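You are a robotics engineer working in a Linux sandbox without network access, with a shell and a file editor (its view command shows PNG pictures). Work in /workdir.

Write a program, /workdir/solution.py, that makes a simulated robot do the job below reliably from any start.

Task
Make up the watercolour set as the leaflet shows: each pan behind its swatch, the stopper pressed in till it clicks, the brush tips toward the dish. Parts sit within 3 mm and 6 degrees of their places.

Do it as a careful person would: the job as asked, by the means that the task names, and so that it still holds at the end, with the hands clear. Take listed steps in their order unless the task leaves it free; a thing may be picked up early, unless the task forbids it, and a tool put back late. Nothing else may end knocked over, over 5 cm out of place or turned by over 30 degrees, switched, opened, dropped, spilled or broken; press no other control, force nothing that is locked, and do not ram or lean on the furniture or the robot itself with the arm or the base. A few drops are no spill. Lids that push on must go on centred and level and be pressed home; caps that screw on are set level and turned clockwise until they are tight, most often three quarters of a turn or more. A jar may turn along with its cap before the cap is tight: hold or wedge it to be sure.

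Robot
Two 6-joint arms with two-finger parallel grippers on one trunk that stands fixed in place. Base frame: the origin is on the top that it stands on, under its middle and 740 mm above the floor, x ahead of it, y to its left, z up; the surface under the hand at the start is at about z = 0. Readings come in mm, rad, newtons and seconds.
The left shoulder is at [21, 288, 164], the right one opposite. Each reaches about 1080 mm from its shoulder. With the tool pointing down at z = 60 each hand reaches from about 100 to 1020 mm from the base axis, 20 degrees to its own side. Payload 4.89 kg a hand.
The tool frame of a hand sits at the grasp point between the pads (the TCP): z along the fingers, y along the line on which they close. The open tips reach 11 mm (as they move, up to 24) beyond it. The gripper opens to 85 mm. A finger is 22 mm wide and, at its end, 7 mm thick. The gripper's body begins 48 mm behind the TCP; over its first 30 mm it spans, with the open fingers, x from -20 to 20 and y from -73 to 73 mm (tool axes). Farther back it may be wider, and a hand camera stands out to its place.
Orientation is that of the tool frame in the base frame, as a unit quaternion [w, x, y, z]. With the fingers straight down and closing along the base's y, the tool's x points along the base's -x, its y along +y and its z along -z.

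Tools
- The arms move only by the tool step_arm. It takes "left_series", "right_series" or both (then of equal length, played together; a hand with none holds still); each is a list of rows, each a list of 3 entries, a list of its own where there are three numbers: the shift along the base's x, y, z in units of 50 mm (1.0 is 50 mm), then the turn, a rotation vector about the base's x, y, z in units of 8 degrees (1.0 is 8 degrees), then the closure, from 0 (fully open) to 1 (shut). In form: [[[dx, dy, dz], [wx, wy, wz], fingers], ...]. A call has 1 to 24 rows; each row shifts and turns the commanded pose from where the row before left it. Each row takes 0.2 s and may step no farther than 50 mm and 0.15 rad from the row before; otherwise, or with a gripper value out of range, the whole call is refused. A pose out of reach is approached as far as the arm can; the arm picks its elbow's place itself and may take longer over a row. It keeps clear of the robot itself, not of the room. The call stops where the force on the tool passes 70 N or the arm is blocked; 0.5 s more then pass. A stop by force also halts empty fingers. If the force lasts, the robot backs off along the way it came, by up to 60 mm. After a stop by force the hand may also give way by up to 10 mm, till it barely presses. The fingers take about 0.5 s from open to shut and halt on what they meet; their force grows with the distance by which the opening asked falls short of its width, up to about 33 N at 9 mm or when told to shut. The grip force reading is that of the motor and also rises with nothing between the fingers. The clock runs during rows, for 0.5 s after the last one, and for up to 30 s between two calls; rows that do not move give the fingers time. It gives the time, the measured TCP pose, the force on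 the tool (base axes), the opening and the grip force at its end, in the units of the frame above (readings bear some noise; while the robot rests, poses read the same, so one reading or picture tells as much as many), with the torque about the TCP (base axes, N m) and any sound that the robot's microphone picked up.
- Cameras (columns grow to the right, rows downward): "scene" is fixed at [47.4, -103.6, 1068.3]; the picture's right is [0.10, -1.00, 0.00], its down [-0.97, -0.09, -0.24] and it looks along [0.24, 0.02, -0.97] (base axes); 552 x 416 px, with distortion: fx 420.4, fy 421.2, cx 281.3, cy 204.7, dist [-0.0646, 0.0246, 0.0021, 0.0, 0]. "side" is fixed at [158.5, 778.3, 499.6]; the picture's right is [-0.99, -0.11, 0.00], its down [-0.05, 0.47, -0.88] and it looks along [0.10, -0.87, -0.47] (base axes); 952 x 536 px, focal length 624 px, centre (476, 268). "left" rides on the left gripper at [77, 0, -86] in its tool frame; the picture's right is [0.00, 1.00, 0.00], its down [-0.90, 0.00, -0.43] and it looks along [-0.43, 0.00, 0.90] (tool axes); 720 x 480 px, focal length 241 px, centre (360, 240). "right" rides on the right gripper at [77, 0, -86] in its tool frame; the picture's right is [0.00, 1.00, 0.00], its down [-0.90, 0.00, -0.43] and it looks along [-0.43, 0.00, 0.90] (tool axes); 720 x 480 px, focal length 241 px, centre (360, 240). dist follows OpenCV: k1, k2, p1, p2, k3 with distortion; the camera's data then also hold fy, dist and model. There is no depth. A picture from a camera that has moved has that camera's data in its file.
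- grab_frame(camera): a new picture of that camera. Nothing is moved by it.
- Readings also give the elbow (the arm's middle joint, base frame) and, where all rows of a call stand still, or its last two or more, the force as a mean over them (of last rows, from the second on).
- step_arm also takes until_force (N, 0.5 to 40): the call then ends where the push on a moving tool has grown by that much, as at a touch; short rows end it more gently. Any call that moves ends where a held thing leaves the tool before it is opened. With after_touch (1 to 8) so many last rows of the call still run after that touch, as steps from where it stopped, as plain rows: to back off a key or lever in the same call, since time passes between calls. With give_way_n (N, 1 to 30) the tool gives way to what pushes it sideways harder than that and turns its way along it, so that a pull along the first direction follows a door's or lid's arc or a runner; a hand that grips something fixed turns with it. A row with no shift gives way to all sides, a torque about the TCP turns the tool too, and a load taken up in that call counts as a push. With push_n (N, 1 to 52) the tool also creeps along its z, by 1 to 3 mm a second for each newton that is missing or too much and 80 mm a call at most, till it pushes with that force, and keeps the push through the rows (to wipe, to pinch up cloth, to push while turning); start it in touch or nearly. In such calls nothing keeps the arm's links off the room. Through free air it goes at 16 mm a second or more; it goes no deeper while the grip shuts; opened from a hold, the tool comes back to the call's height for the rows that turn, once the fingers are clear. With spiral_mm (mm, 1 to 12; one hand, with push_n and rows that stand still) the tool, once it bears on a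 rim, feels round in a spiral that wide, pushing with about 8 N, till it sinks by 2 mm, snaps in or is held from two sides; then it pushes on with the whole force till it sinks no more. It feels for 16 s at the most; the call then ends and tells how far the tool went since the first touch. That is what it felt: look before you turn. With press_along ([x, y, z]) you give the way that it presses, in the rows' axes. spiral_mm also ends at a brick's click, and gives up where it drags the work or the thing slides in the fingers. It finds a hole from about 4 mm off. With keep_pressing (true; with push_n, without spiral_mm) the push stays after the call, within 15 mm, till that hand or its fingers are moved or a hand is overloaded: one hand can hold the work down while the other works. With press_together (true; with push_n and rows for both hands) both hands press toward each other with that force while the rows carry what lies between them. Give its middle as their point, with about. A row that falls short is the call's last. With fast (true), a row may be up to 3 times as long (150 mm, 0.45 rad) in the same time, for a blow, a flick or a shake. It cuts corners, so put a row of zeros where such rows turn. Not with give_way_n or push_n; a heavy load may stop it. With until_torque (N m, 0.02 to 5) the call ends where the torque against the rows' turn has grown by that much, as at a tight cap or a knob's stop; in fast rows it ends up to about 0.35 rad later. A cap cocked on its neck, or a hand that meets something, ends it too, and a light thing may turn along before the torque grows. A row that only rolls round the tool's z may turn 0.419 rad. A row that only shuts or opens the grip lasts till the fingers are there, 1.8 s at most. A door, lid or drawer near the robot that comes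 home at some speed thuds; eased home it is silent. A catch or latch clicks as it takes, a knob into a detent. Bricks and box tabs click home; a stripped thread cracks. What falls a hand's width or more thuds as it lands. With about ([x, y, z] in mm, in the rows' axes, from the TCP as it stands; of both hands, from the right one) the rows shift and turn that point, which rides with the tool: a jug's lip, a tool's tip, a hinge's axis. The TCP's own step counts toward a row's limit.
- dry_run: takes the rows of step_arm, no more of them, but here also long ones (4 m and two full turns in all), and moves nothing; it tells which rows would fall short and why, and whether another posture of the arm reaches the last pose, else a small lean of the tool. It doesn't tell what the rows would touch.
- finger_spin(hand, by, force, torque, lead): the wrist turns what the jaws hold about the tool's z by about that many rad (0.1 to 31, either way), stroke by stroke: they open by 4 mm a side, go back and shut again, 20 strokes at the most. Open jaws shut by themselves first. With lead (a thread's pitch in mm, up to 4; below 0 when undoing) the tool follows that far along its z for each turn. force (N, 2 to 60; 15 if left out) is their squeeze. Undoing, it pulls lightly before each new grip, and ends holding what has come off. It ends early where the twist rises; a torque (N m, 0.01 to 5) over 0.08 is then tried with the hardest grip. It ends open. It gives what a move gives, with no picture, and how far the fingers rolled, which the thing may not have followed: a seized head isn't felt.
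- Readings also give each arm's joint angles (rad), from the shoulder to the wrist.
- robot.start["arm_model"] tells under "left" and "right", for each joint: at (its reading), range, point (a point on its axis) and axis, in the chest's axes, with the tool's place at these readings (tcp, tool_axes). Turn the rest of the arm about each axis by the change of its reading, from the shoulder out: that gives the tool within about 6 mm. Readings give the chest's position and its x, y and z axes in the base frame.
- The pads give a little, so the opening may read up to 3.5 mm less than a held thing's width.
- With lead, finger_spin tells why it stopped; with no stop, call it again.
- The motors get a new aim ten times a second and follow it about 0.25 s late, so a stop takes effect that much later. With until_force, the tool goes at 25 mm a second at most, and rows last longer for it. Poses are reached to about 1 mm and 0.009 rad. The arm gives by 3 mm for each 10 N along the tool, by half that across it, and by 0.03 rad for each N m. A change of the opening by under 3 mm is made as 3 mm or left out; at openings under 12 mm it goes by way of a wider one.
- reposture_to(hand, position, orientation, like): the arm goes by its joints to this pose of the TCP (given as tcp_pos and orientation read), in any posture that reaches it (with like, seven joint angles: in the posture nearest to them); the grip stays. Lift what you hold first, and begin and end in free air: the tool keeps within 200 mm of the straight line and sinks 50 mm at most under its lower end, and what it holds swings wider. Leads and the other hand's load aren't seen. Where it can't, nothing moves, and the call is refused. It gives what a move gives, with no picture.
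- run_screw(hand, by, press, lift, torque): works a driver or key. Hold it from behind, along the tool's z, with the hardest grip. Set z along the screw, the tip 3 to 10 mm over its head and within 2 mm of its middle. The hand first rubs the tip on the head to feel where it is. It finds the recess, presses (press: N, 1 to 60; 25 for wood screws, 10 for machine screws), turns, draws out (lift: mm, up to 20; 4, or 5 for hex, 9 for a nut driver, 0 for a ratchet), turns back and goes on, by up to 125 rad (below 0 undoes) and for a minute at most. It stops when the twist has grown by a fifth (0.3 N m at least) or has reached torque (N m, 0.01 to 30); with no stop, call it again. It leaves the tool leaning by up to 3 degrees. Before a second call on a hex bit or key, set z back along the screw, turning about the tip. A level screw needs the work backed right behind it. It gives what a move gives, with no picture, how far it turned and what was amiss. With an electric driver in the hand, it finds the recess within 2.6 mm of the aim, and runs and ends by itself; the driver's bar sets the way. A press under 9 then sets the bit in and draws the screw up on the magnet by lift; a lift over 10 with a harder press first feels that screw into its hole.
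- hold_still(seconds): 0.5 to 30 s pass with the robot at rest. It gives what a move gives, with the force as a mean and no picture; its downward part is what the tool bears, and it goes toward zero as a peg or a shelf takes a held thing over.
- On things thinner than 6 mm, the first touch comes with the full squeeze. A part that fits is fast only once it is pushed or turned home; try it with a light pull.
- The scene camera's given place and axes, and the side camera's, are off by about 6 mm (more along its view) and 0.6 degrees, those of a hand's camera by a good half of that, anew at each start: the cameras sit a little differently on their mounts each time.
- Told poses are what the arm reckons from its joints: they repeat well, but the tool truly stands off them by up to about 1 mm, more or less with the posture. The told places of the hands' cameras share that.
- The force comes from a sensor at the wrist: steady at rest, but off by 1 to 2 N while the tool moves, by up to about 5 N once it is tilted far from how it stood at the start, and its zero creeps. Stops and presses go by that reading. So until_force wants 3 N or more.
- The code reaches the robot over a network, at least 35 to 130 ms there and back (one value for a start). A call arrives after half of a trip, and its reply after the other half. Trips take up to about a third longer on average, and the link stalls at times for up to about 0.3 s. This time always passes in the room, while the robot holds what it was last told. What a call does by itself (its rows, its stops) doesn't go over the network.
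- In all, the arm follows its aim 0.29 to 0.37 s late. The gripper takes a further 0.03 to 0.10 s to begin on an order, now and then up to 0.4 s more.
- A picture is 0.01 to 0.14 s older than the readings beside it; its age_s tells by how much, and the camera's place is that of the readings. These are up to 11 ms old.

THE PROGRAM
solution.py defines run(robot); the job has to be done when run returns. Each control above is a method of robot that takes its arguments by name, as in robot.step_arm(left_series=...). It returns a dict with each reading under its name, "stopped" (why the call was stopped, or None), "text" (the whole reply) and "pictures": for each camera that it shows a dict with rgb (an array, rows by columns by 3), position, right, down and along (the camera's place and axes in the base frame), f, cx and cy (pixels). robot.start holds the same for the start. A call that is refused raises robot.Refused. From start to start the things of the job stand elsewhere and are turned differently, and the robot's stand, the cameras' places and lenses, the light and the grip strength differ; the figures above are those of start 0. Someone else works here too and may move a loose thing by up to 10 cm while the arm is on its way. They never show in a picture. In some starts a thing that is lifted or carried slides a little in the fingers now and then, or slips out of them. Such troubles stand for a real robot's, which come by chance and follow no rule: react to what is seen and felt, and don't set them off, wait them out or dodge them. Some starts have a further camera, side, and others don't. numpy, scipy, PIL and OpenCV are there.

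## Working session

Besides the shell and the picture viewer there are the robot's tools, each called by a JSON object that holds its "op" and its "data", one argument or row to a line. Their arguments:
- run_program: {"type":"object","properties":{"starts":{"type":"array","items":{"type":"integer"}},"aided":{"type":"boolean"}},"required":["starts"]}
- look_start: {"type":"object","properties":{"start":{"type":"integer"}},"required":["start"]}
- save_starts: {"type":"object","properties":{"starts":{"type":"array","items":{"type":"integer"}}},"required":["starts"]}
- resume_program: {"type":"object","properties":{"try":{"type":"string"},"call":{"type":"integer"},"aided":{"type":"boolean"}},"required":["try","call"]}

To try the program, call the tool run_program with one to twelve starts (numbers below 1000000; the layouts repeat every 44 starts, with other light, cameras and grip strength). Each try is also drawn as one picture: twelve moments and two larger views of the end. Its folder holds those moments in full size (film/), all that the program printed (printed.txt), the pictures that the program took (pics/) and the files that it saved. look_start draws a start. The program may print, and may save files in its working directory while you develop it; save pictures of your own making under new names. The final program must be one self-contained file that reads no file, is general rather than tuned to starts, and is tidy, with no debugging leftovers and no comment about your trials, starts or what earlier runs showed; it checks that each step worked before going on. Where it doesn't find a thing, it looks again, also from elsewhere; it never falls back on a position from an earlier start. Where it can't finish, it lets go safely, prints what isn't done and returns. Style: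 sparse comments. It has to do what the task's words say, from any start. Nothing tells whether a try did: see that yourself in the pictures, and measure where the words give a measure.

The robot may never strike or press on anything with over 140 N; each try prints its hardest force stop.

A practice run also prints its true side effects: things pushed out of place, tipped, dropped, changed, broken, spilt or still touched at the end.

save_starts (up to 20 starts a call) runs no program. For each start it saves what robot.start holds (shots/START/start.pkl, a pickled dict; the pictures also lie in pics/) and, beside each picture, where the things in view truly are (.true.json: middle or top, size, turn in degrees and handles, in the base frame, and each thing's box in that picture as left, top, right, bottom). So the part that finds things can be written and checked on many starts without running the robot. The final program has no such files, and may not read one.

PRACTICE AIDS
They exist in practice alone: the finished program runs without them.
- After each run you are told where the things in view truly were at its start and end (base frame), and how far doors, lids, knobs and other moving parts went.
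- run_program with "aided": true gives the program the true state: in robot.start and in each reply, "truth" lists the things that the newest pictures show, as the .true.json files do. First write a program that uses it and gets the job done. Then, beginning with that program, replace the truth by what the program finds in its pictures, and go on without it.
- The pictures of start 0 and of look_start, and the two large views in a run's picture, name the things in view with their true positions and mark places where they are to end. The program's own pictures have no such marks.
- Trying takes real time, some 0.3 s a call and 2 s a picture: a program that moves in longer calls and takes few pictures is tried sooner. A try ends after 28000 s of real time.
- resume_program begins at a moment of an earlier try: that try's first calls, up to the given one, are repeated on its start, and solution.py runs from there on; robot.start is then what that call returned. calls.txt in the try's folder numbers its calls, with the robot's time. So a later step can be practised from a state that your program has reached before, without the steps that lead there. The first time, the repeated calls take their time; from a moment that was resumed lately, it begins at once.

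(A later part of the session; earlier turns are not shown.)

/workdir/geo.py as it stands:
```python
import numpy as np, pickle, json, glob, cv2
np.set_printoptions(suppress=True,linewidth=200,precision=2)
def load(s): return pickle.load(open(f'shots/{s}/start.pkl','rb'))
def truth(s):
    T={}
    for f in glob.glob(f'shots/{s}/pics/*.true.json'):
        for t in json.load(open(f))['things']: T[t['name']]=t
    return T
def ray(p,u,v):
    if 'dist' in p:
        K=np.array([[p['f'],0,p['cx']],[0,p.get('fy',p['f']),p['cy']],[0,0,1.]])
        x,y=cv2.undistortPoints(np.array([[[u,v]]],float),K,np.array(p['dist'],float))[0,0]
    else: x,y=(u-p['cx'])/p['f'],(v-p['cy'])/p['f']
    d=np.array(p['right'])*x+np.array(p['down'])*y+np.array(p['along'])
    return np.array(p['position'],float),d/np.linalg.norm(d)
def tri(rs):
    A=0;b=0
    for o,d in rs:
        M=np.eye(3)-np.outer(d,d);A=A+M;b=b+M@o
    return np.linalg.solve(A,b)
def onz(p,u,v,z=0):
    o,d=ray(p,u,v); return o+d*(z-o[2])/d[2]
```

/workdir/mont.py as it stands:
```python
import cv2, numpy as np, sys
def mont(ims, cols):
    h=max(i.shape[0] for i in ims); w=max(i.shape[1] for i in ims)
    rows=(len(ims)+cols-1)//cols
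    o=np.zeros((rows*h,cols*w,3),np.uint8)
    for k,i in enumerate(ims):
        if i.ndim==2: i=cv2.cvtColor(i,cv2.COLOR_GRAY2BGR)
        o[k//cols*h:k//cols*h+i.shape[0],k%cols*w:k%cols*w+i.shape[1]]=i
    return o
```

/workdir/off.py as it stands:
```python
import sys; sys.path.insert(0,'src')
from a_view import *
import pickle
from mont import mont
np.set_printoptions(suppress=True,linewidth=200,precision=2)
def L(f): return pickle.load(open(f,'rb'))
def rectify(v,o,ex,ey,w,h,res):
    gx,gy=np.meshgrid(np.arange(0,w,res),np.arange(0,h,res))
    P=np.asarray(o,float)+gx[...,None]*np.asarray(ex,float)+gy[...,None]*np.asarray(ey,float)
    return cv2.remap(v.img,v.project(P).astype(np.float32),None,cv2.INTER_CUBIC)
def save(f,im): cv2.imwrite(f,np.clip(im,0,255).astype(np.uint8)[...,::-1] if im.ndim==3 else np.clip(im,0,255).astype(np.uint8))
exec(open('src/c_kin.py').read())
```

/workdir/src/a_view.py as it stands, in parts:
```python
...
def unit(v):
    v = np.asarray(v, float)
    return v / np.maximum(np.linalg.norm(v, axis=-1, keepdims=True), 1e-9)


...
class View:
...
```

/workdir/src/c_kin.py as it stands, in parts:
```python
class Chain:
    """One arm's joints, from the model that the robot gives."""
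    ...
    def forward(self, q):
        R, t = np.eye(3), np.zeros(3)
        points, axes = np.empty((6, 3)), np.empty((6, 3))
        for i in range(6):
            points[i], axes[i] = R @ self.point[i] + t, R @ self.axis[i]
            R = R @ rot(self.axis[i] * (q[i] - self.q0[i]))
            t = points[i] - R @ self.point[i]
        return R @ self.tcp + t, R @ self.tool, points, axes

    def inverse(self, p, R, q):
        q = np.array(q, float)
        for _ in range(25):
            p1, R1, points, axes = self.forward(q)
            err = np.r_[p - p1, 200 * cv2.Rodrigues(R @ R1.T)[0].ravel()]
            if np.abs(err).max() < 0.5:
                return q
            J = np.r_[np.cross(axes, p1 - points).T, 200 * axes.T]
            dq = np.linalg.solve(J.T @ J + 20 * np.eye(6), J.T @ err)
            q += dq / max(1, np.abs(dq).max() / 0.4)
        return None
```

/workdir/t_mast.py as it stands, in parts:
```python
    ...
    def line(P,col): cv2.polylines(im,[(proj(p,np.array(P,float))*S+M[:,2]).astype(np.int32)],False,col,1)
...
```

View /workdir/v/m.png

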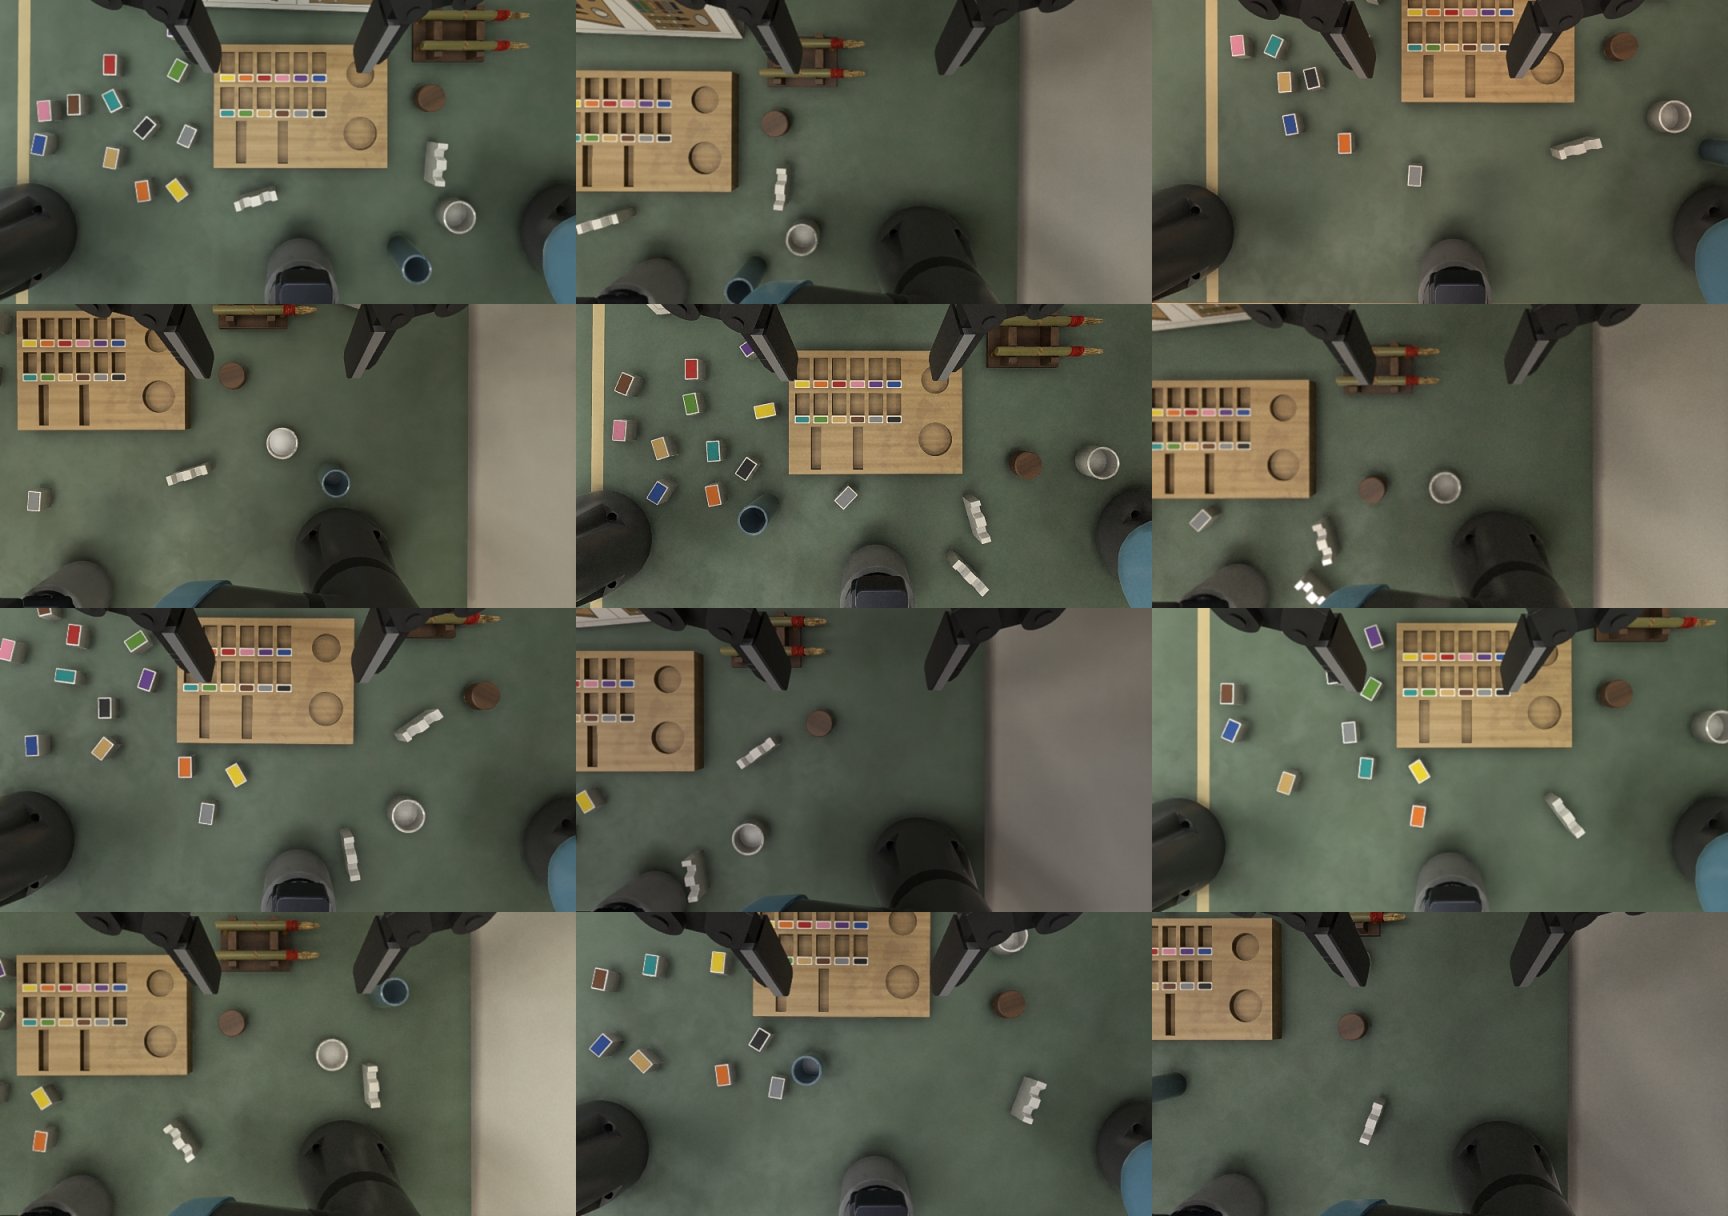

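```bash
cd /workdir; cat > t_dim.py <<'E'
from off import *
g,tp,M=L('ba0.pkl')
def V(r,k,c): return View(L(f'runs/{r}_start0/{k}.pkl'),M[c])
def grid(im,w,h,res,step=5):
    im=np.clip(im*1.3,0,255).astype(np.uint8).copy()
    for t in np.arange(-100,101,step):
        x=int(round((t+w/2)/res)); y=int(round((t+h/2)/res)); l=10 if t%10==0 else 5
        for yy in (0,im.shape[0]-l): cv2.line(im,(x,yy),(x,yy+l),(255,0,0) if t else (255,255,0),1)
        for xx in (0,im.shape[1]-l): cv2.line(im,(xx,y),(xx+l,y),(255,0,0) if t else (255,255,0),1)
    return im
def crop(v,c,ex,ey,w=80,h=60,res=0.2):
    ex=np.array(ex,float);ey=np.array(ey,float)
    return grid(rectify(v,np.array(c)-ex*w/2-ey*h/2,ex,ey,w,h,res),w,h,res)
a=np.radians(-31); ex=np.array([np.sin(a),-np.cos(a),0]); n=np.array([np.cos(a),np.sin(a),0])
X=[0,-1,0];Y=[-1,0,0]
ims=[crop(V('004','parts1',0),np.array([252,-265,12])-7*n,ex,[0,0,-1]),
 crop(V('004','parts2',0),np.array([252,-265,12])-7*n,ex,[0,0,-1]),
 crop(V('004','parts0',0),[252,-265,24],ex,-n),
 crop(V('004','parts0',0),[236,-353,18],X,Y),
 crop(V('003','pans1',0),[243,168,15],X,Y,40,30,0.1),
 crop(V('003','parts1',1),[250,-463,42],X,Y),
 crop(V('004','parts6',0),[324,-373,20],X,Y),
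 crop(V('004','parts7',0),[324,-373,20],X,Y),
 crop(V('004','parts0',0),[324,-373,20],X,Y),
 crop(V('004','parts2',0),[324,-373,10],unit([-1.3,-1,0]),[0,0,-1]),
 crop(V('004','parts6',0),[393,-262,24],X,Y),
 crop(V('004','parts6',0),[393,-342,24],X,Y),
]
save('v/m.png',mont(ims,4))
E
python3 t_dim.py
```

```text
(no output)
```

View /workdir/v/m.png

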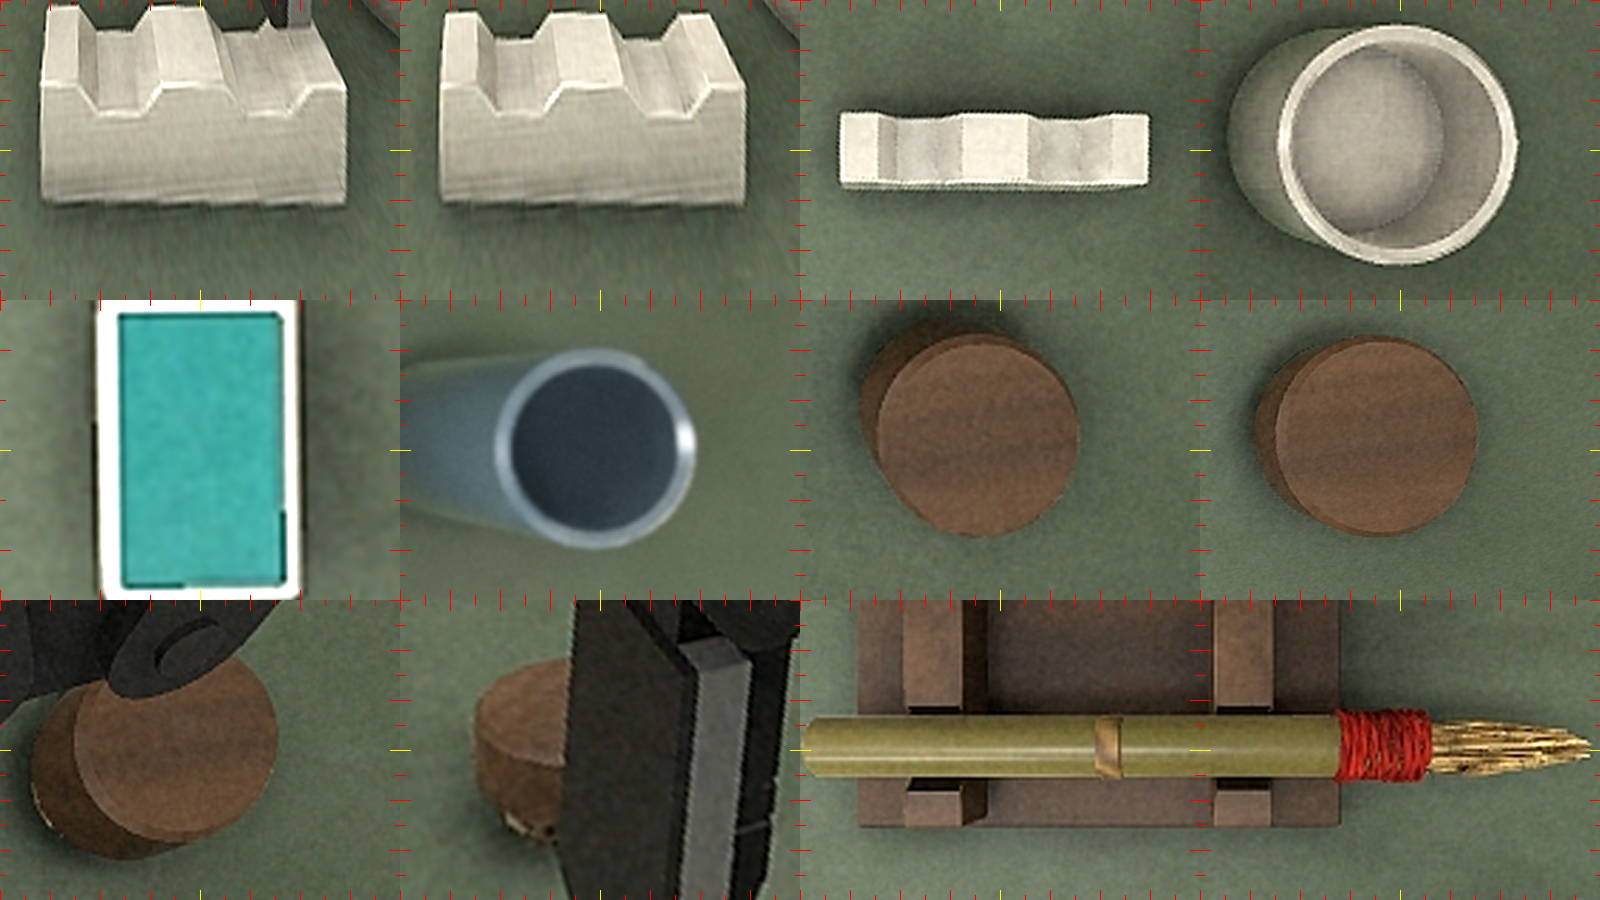

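```bash
cd /workdir; cat > src/a_base.py <<'E'
"""Make up the watercolour set in the order of its leaflet.

Lengths are in mm and angles in rad, in the robot's base frame. The tray and each part have a frame of
their own, with its origin under the middle; parts are gripped across their y axis.
"""
import itertools
import math
from dataclasses import dataclass, field

import cv2
import numpy as np
from scipy.optimize import linear_sum_assignment
from scipy.spatial.transform import Rotation

PI = math.pi
UP = np.array([0.0, 0.0, 1.0])
HANDS = ('left', 'right')

# The tray: x runs from the yellow swatch toward the pot, y from the brushes toward the back row.
TRAY_SIZE = (256, 182, 18)
TRAY_TOP, FLOOR = 18.0, 12.0
WELLS = [(-107.9 + 27 * i, y) for y in (63.9, 11.9) for i in range(6)]
SWATCH_OFFSET = -22.75
SLOTS = [(-87.8, -52.9), (-25.9, -52.9)]
POT_RECESS, DISH_RECESS = (88.0, 48.0), (88.0, -40.0)
NOTCHES = [(-35.0, -38.0), (-35.0, -68.0)]
NOTCH_FLOOR, STAND_FLOOR = FLOOR + 18, 18.0
LEAFLET_WIDTH, LEAFLET_HEIGHT, LEAFLET_SLOPE = 418, 268, math.radians(59)

CAMERA_AT = np.array([77.0, 0.0, -86.0])
CAMERA_TILT = math.radians(25.5)


def rot(v):
    return cv2.Rodrigues(np.asarray(v, float))[0]


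def rotvec(R):
    return Rotation.from_matrix(R).as_rotvec()


def rz(a):
    return rot([0, 0, a])


def norm(v):
    return np.linalg.norm(v, axis=-1)


def unit(v):
    v = np.asarray(v, float)
    return v / np.maximum(norm(v), 1e-9)[..., None]


def wrap(a, period=2 * PI):
    return (a + period / 2) % period - period / 2


def corners(xs, ys, zs):
    return np.array(list(itertools.product(xs, ys, zs)), float)


@dataclass
class Pose:
    p: np.ndarray
    R: np.ndarray = field(default_factory=lambda: np.eye(3))

    def __post_init__(self):
        self.p = np.array(self.p, float)

    def __call__(self, points):
        return np.asarray(points, float) @ self.R.T + self.p

    def __matmul__(self, other):
        return Pose(self(other.p), self.R @ other.R)

    def inv(self):
        return Pose(-self.p @ self.R, self.R.T)

    def shifted(self, d):
        return Pose(self.p + d, self.R)

    def at_height(self, z):
        return Pose([self.p[0], self.p[1], z], self.R)

    @property
    def yaw(self):
        return math.atan2(self.R[1, 0] - self.R[0, 1], self.R[0, 0] + self.R[1, 1])

    @property
    def tilt(self):
        return math.acos(min(1.0, max(-1.0, self.R[2, 2])))


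def flat(x, y, z=0.0, yaw=0.0):
    return Pose([x, y, z], rz(yaw))


def pointing_down(yaw=0.0, lean=0.0):
    """Tool axes. At yaw 0 the camera is on the robot's side; a lean above 0 lowers it."""
    return rz(yaw) @ rot([0, -lean, 0]) @ np.diag([-1.0, 1.0, -1.0])


def tip_reach(opening):
    """How far the finger tips stand beyond the TCP."""
    return math.sqrt(57.15 ** 2 - (opening / 2 - 5) ** 2) - 32.1


E
cat > src/b_view.py <<'E'
TABLE_COLOUR = np.array([0.86, 1.0, 0.88], np.float32)


def hand_outline(opening):
    """Convex pieces, in the tool frame, that cover the gripper as its own camera sees it."""
    t, h = tip_reach(opening) - 4, opening / 2
    pieces = [corners((-20, 20), (-34, 34), (-66, -84))]
    for s in (1, -1):
        end = corners((-11, 11), (s * h, s * (h + 7)), (t,))
        root = corners((-11, 11), (s * h, s * (h + 14)), (t - 38,))
        knuckle = corners((-18, 18), (s * (h + 1), s * (h + 17)), (t - 46,))
        elbow = corners((-14, 14), (s * (h + 20), s * (h + 31)), (t - 58,))
        foot = corners((-18, 18), (s * 8, s * (40 + 0.35 * h)), (-75,))
        pieces += [np.r_[end, root], np.r_[root, knuckle], np.r_[knuckle, elbow, foot]]
    return pieces


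class View:
    """A hand camera's picture, in colours that make the table's green 1 and white neutral."""

    def __init__(self, picture, hand, mount, opening, links, gain=None):
        rgb = np.asarray(picture['rgb'], np.float32)
        self.hand, self.opening, self.links = hand, opening, links
        self.size = np.array(rgb.shape[1::-1])
        self.f = np.array([picture['f'], picture.get('fy', picture['f'])], float)
        self.c = np.array([picture['cx'], picture['cy']], float)
        if np.any(picture.get('dist', 0)):
            K = np.array([[self.f[0], 0, self.c[0]], [0, self.f[1], self.c[1]], [0, 0, 1]])
            rgb = cv2.undistort(rgb, K, np.asarray(picture['dist'], float))
        axes = np.array([picture['right'], picture['down'], picture['along']], float)
        self.told = Pose(picture['position'], Rotation.from_matrix(axes.T).as_matrix())
        c, s = math.cos(CAMERA_TILT), math.sin(CAMERA_TILT)
        self.tool = self.told @ Pose(CAMERA_AT, np.array([[0, -c, -s], [1, 0, 0], [0, -s, c]])).inv()
        self.gain = self.table_gain(rgb, gain)
        self.img = np.maximum(rgb, 4) * self.gain
        self.set_mount(mount)

    @staticmethod
    def table_gain(rgb, earlier):
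        px = cv2.blur(rgb, (5, 5))[::4, ::4].reshape(-1, 3) + 1
        px = px[px[:, 1] > 35]
        if earlier is None:
            green = px[px[:, 1] ** 2 > 1.2 * px[:, 0] * px[:, 2]]
            green = green[green[:, 0] < 1.08 * green[:, 1]]
            return TABLE_COLOUR / np.median(green if len(green) > 200 else px, 0)
        n = px * earlier / TABLE_COLOUR
        green = n[(np.abs(np.log(n[:, ::2] / n[:, 1:2])) < 0.06).all(1), 1]
        return earlier / np.float32(np.median(green)) if len(green) > 1500 else earlier

    def set_mount(self, mount):
        self.camera = self.told @ Pose(mount[:3], rot(mount[3:]))
        self.C = self.camera.p
        self._free = None

    def local(self, points):
        return (np.asarray(points, float) - self.C) @ self.camera.R

    def project(self, points):
        q = self.local(points)
        return q[..., :2] / np.maximum(q[..., 2:], 1e-2) * self.f + self.c

    def ray(self, uv):
        q = (np.asarray(uv, float) - self.c) / self.f
        return unit(np.concatenate([q, np.ones_like(q[..., :1])], -1) @ self.camera.R.T)

    def sample(self, uv, img=None):
        img = self.img if img is None else img
        uv = np.clip(uv, -9, 9999).astype(np.float32)
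        out = cv2.remap(img, uv.reshape(-1, uv.shape[-2] if uv.ndim > 2 else 1, 2), None, cv2.INTER_LINEAR,
                        borderMode=cv2.BORDER_REPLICATE)
        return out.reshape(uv.shape[:-1] + img.shape[2:])

    def cover(self, mask, points, margin=0):
        if self.local(points)[:, 2].min() > 5:
            hull = cv2.convexHull(np.clip(self.project(points), -4000, 4000).round().astype(np.int32))
            cv2.fillConvexPoly(mask, hull, 0)
            if margin:
                cv2.polylines(mask, [hull], True, 0, 2 * margin)

    @property
    def free(self):
        """1 where the robot does not stand in the picture."""
        if self._free is None:
            w, h = self.size
            rays = self.ray(np.stack(np.meshgrid(np.arange(4, w, 8), np.arange(4, h, 8)), -1))
            to = self.links[:, :3] - self.C
            limit = np.sqrt(np.maximum(norm(to) ** 2 - (self.links[:, 3] + 6) ** 2, 1))
            clear = (rays @ to.T < limit).all(-1).astype(np.float32)
            mask = (cv2.resize(clear, (int(w), int(h))) > 0.9).astype(np.float32)
            for piece in hand_outline(self.opening):
                self.cover(mask, self.tool(piece), 2)
            mask[:3] = mask[-3:] = mask[:, :3] = mask[:, -3:] = 0
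            self._free = mask
        return self._free

    def hide(self, points):
        self.cover(self.free, points, 2)


class TopView:
    """Pictures fused on a level plane, with the colour measures that tell the parts apart."""

    def __init__(self, views, window, z, res):
        x0, y0, x1, y1 = window
        self.origin, self.res, self.z = np.array([x0, y0], float), res, z
        size = (int((x1 - x0) / res) + 1, int((y1 - y0) / res) + 1)
        total, weight = np.zeros(size[::-1] + (3,), np.float32), np.zeros(size[::-1], np.float32)
        xs, ys = (x0 + res * np.arange(size[0]))[None], (y0 + res * np.arange(size[1]))[:, None]
        for v in views:
            K = np.array([[v.f[0], 0, v.c[0]], [0, v.f[1], v.c[1]], [0, 0, 1]])
            plane = v.camera.R.T @ np.c_[[res, 0, 0], [0, res, 0], np.array([x0, y0, z]) - v.C]
            depth = plane[2, 0] * (xs - x0) / res + plane[2, 1] * (ys - y0) / res + plane[2, 2]
            flags = cv2.WARP_INVERSE_MAP | cv2.INTER_LINEAR
            far = ((xs - v.C[0]) ** 2 + (ys - v.C[1]) ** 2 + (z - v.C[2]) ** 2) / 300 ** 2
            w = (cv2.warpPerspective(v.free, K @ plane, size, flags=flags) > 0.99) * (depth > 5) / far ** 3
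            w = w.astype(np.float32)
            total += cv2.warpPerspective(v.img, K @ plane, size, flags=flags) * w[..., None]
            weight += w
        self.seen = (weight > 2e-3).astype(np.float32)
        self.rgb = np.where(self.seen[..., None] > 0, total / np.maximum(weight, 1e-9)[..., None], TABLE_COLOUR)
        r, g, b = cv2.split(np.log(self.rgb))
        self.white = np.minimum(np.minimum(r, g), b)
        self.light, self.red, self.blue = g, r - g, b - g

    def like(self, red, blue, width):
        return np.exp(-0.5 * ((self.red - red) ** 2 + (self.blue - blue) ** 2) / width ** 2)

    @property
    def table(self):
        return self.like(*np.log(TABLE_COLOUR[::2]), 0.07) * self.seen

    def ring(self, img, inner, outer):
        n = int(outer / self.res) + 1
        r = np.hypot(*np.mgrid[-n:n + 1, -n:n + 1]) * self.res
        kernel = (np.clip((outer - r) / self.res + 0.5, 0, 1) * np.clip((r - inner) / self.res + 0.5, 0, 1))
        return cv2.filter2D(img, -1, (kernel / kernel.sum()).astype(np.float32))

    def sweep(self, score, maps, yaws):
        """The best of score(box) over the yaws; box(i, x, y, w, h) is map i's mean over a turned box."""
        h, w = self.seen.shape
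        best, best_yaw = np.full((h, w), -9, np.float32), np.zeros((h, w), np.float32)
        for yaw in yaws:
            c, s = abs(math.cos(yaw)), abs(math.sin(yaw))
            size = (int(w * c + h * s) + 2, int(w * s + h * c) + 2)
            M = cv2.getRotationMatrix2D((w / 2, h / 2), math.degrees(yaw), 1)
            M[:, 2] += (size[0] - w) / 2, (size[1] - h) / 2
            turned = [cv2.warpAffine(m, M, size) for m in maps]
            means = {}

            def box(i, x, y, bw, bh):
                if (i, bw, bh) not in means:
                    means[i, bw, bh] = cv2.blur(turned[i], tuple(int(d / self.res) // 2 * 2 + 1 for d in (bw, bh)))
                shift = np.array([[1, 0, -x / self.res], [0, 1, -y / self.res]])
                return cv2.warpAffine(means[i, bw, bh], shift, size)

            found = cv2.warpAffine(score(box), M, (w, h), flags=cv2.WARP_INVERSE_MAP | cv2.INTER_LINEAR)
            best_yaw[found > best] = yaw
            np.maximum(best, found, out=best)
        return best, best_yaw

    def peaks(self, score, yaw, least, apart, count):
        score, found = score.copy(), []
        for _ in range(count):
            _, top, _, at = cv2.minMaxLoc(score)
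            if top < least:
                break
            found.append((top, *(self.origin + self.res * np.array(at)), 0.0 if yaw is None else float(yaw[at[::-1]])))
            cv2.circle(score, at, int(apart / self.res), -9, -1)
        return found


E
cat > src/d_edges.py <<'E'
BLUE, LIGHT, WARM = (0.1, 0.2, 0.7), (0.35, 0.45, 0.2), (1.0, -0.9, 0.0)


def edge_line(a, b, out, rise, step=2.0):
    """Rows of point, direction, outward normal, and the colour mix that rises outward."""
    a, b = np.array(a, float), np.array(b, float)
    n = max(2, int(norm(b - a) / step) + 1)
    return np.c_[np.linspace(a, b, n), np.tile(np.r_[unit(b - a), out, rise], (n, 1))]


def edge_box(x, y, z, w, h, rise, step=2.0, trim=2.0):
    rows = []
    for s in (1, -1):
        ex, ey = x + s * w / 2, y + s * h / 2
        rows.append(edge_line((ex, y - h / 2 + trim, z), (ex, y + h / 2 - trim, z), (s, 0, 0), rise, step))
        rows.append(edge_line((x - w / 2 + trim, ey, z), (x + w / 2 - trim, ey, z), (0, s, 0), rise, step))
    return np.concatenate(rows)


def edge_circle(x, y, z, r, rise, n=48):
    a = np.arange(n) * 2 * PI / n
    out = np.c_[np.cos(a), np.sin(a), np.zeros(n)]
    return np.c_[[x, y, z] + r * out, np.cross(UP, out), out, np.tile(rise, (n, 1))]


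def minus(mix):
    return tuple(-np.array(mix))


def tray_outline():
    return edge_box(0, 0, TRAY_TOP, *TRAY_SIZE[:2], (-1, 0, 0), 6, 5)


def tray_edges():
    rows = [tray_outline()]
    for x, y in WELLS:
        rows.append(edge_box(x, y, TRAY_TOP, 21.1, 32.2, (0.6, 0.4, 0), 5, 4))
        rows.append(edge_box(x + 0.1, y + SWATCH_OFFSET, TRAY_TOP + 0.4, 19.0, 8.2, BLUE, 3, 2.5))
    rows += [edge_box(x, y, TRAY_TOP, 15.0, 62.9, (0.6, 0.4, 0), 4, 3) for x, y in SLOTS]
    rows.append(edge_circle(*POT_RECESS, TRAY_TOP, 20.7, (0.6, 0.4, 0), 32))
    rows.append(edge_circle(*DISH_RECESS, TRAY_TOP, 24.7, (0.6, 0.4, 0), 32))
    return np.concatenate(rows)


@dataclass
class Matches:
    view: View
    points: np.ndarray
    pixels: np.ndarray
    normals: np.ndarray
    sought: int

    def linearise(self, pose):
        """Misses in pixels, their slope by the points' places in the camera's frame, and those places."""
        q = self.view.local(pose(self.points))
        miss = ((q[:, :2] / q[:, 2:] * self.view.f + self.view.c - self.pixels) * self.normals).sum(1)
        g = self.normals * self.view.f / q[:, 2:]
        return miss, np.c_[g, -(g * q[:, :2]).sum(1) / q[:, 2]], q


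def match_edges(view, edges, pose, reach, least=0.05):
    """Looks for each edge point across its edge, up to reach pixels from where the pose puts it."""
    P = pose(edges[:, :3])
    uv = view.project(P)
    seen = (view.sample(uv, view.free) > 0.99) & (view.local(P)[:, 2] > 20)
    edges, P, uv = edges[seen], P[seen], uv[seen]
    if not len(P):
        return Matches(view, P, uv, uv, 0)
    along = unit(view.project(P + 0.1 * edges[:, 3:6] @ pose.R.T) - uv)
    across = along[:, ::-1] * [-1, 1]
    outward = ((view.project(P + 0.1 * edges[:, 6:9] @ pose.R.T) - uv) * across).sum(1)
    across *= np.where(outward < 0, -1, 1)[:, None]
    s = np.arange(-reach - 1, reach + 1.01, 0.5)
    line = uv[:, None] + s[None, :, None] * across[:, None]
    profile = sum(view.sample(line + k * along[:, None]) for k in (-1.2, 0, 1.2)) / 3
    profile = (profile * edges[:, None, 9:12]).sum(2)
    slope = profile[:, 2:] - profile[:, :-2]
    a, b, c = slope[:, :-2], slope[:, 1:-1], slope[:, 2:]
    s = s[2:-2]
    strength = np.where((b >= a) & (b >= c), b, -1)
    i = (strength * (1 - 0.5 * (s / reach) ** 2)).argmax(1)
    a, b, c, strength = (m[np.arange(len(i)), i] for m in (a, b, c, strength))
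    offset = s[i] + 0.25 * (a - c) / np.minimum(a - 2 * b + c, -1e-6)
    ok = strength > least
    return Matches(view, edges[ok, :3], (uv + offset[:, None] * across)[ok], across[ok], len(edges))


def robust(miss, scale):
    return 1 / (1 + (miss / scale) ** 2) ** 2


@dataclass
class Fit:
    pose: Pose
    support: float
    count: int
    spread: np.ndarray


def fit_pose(views, edges_of, start, leeway, reaches, axes=np.eye(3), pivot=(0, 0, 0), least=0.05):
    """Refines a pose on edges. leeway: how far it may well be off, in shifts and turns on the given axes."""
    pose, prior = start, np.diag(1 / np.asarray(leeway, float) ** 2)
    H, matches = prior, []
    for reach in reaches:
        matches = [match_edges(v, edges_of(v, pose), pose, reach, least) for v in views]
        for scale in (reach, max(0.8, reach / 2), max(0.8, reach / 4)):
            centre = pose(pivot)
            away = np.r_[(centre - start(pivot)) @ axes, rotvec(pose.R @ start.R.T) @ axes]
            H, b = prior.copy(), prior @ away
            for m in matches:
                miss, g, _ = m.linearise(pose)
                g = g @ m.view.camera.R.T
                J = np.c_[g @ axes, np.cross(pose(m.points) - centre, g) @ axes]
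                w = robust(miss, scale) / max(0.7, scale / 2) ** 2
                H += J.T @ (J * w[:, None])
                b += J.T @ (w * miss)
            step = -np.linalg.solve(H, b)
            turn = rot(axes @ step[3:])
            pose = Pose(centre + axes @ step[:3] + turn @ (pose.p - centre), turn @ pose.R)
    count = sum(int((np.abs(m.linearise(pose)[0]) < 0.9).sum()) for m in matches)
    sought = sum(m.sought for m in matches)
    return Fit(pose, count / max(sought, 1), count, np.sqrt(np.diag(np.linalg.inv(H))))


def calibrate(views, tray, mounts):
    """Finds how each camera truly sits on its hand, along with the tray's pose, from views of the tray."""
    outline, edges = tray_outline(), tray_edges()
    mounts = {h: m.copy() for h, m in mounts.items()}
    prior = np.r_[np.full(3, 1e-6), np.tile(1 / np.array([4, 4, 4, 0.007, 0.007, 0.007]) ** 2, 2)]
    for turn, reach in enumerate((14, 10, 6, 4, 3, 2, 2)):
        matches = [match_edges(v, outline if turn < 3 else edges, tray, reach) for v in views]
        for scale in (reach, max(1, reach / 2), max(1, reach / 4)):
            H, b = np.diag(prior), prior * np.r_[0, 0, 0, mounts['left'], mounts['right']]
            for m in matches:
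                miss, g, q = m.linearise(tray)
                world = g @ m.view.camera.R.T
                J = np.zeros((len(miss), 15))
                J[:, :3] = np.c_[world[:, :2], np.cross(tray(m.points) - tray.p, world)[:, 2]]
                k = 3 + 6 * HANDS.index(m.view.hand)
                J[:, k:k + 6] = -np.c_[g, np.cross(q, g)]
                w = robust(miss, scale) / 9
                H += J.T @ (J * w[:, None])
                b += J.T @ (w * miss)
            step = -np.linalg.solve(H, b)
            tray = flat(tray.p[0] + step[0], tray.p[1] + step[1], 0, tray.yaw + step[2])
            mounts = {h: mounts[h] + step[3 + 6 * i:9 + 6 * i] for i, h in enumerate(HANDS)}
            for v in views:
                v.set_mount(mounts[v.hand])
    return tray, mounts


E
python3 - <<'E'
s=open('/workdir/src/c_kin.py').read()
s=s.replace('''    def inverse(self, p, R, q):
        q = np.array(q, float)
        for _ in range(25):
            p1, R1, points, axes = self.forward(q)
            err = np.r_[p - p1, 200 * cv2.Rodrigues(R @ R1.T)[0].ravel()]
            if np.abs(err).max() < 0.5:
                return q
            J = np.r_[np.cross(axes, p1 - points).T, 200 * axes.T]
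''','''    def links(self, q):
        """Spheres (x, y, z, radius) that cover the arm from its foot to the flange."""
        _, points, axes = self.forward(q)
        foot, shoulder, elbow, wrist1, wrist2, flange = points
        out = unit(shoulder - foot)
        across = unit(wrist2 - wrist1)
        knee = wrist2 + (flange - wrist2) @ axes[4] * axes[4]
        rods = [(foot * [1, 1, 0.05], foot * [1, 1, 0.3], 74, 2), (foot * [1, 1, 0.55], foot + [0, 0, 15], 62, 3),
                (foot, shoulder + 12 * out, 62, 4), (shoulder, elbow + 131 * out, 52, 10),
                (elbow + 143 * out, elbow, 62, 4), (elbow, wrist1, 42, 11), (wrist1 - 14 * across, wrist2, 43, 5),
                (wrist2 + 14 * unit(wrist2 - knee), knee, 43, 4), (knee + 14 * unit(knee - flange), flange, 43, 4)]
        return np.concatenate([np.c_[np.linspace(a, b, n), np.full(n, r)] for a, b, r, n in rods])

    def inverse(self, pose, q):
        q = np.array(q, float)
        for _ in range(25):
            tool, points, axes = self.forward(q)
            err = np.r_[pose.p - tool.p, 200 * cv2.Rodrigues(pose.R @ tool.R.T)[0].ravel()]
            if np.abs(err).max() < 0.5:
                return q
            J = np.r_[np.cross(axes, tool.p - points).T, 200 * axes.T]
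''').replace("return R @ self.tcp + t, R @ self.tool, points, axes","return Pose(R @ self.tcp + t, R @ self.tool), points, axes")
s='''MAST = np.array([(0, 0, 0, 56), (0, 0, 35, 55)] + [(x, 0, 90, 30) for x in range(-100, 51, 25)]
                + [(-0.38 * h, 0, 100 + h, 28) for h in range(20, 800, 30)], float)


'''+s+'\n\n'
open('/workdir/src/c_kin.py','w').write(s)
E
mv src/a_view.py old_view.py; sed -i 's/^from a_view import \*/from old_view import */; /c_kin/d' off.py
cat > dev.py <<'E'
import glob,pickle,sys,time
for f in sorted(glob.glob('/workdir/src/*.py')): exec(compile(open(f).read(),f,'exec'))
import geo
from mont import mont
np.set_printoptions(suppress=True,linewidth=200,precision=2)
def L(f): return pickle.load(open(f,'rb'))
def save(f,im): cv2.imwrite(f,np.clip(im,0,255).astype(np.uint8)[...,::-1] if im.ndim==3 else np.clip(im,0,255).astype(np.uint8))
RUNS={0:'runs/005_start0'}; RUNS.update({s:f'runs/006_start{s}' for s in (1,5,9,11,14,15,19,20,25,30)})
def survey_views(s):
    d=geo.load(s); ch={h:Chain(d['arm_model'][h],d['chest position'],d['chest axes']) for h in HANDS}; V=[]; gain={}
    q={h:ch[h].inverse(Pose([380,400 if h=='left' else -380,330],pointing_down()),ch[h].q0) for h in HANDS}; park=dict(q)
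    for k in range(12):
        h=HANDS[k//6]; p=L(f'{RUNS[s]}/s{k}.pkl'); v=View(p,h,np.zeros(6),85,MAST,gain.get(h)); gain[h]=v.gain
        qq=dict(park); qq[h]=q[h]=ch[h].inverse(v.tool,q[h]); v.links=np.r_[ch['left'].links(qq['left']),ch['right'].links(qq['right']),MAST]; V.append(v)
    return V
E
python3 -c "
from dev import *
V=survey_views(19); W=(-60,-660,720,560)
t=time.time(); T=TopView(V,W,15,1.0); print(time.time()-t)
a=(T.rgb*100).transpose(1,0,2)[::-1,::-1]
m=[ (v.img*100*(0.4+0.6*v.free[...,None]))[::-2,::-2] for v in (V[0],V[3],V[6],V[11])]
save('v/m.png',np.r_[a,np.concatenate([np.clip(x,0,255) for x in m],1)[:,:a.shape[1]]])
"
```

```text
0.37413740158081055
```

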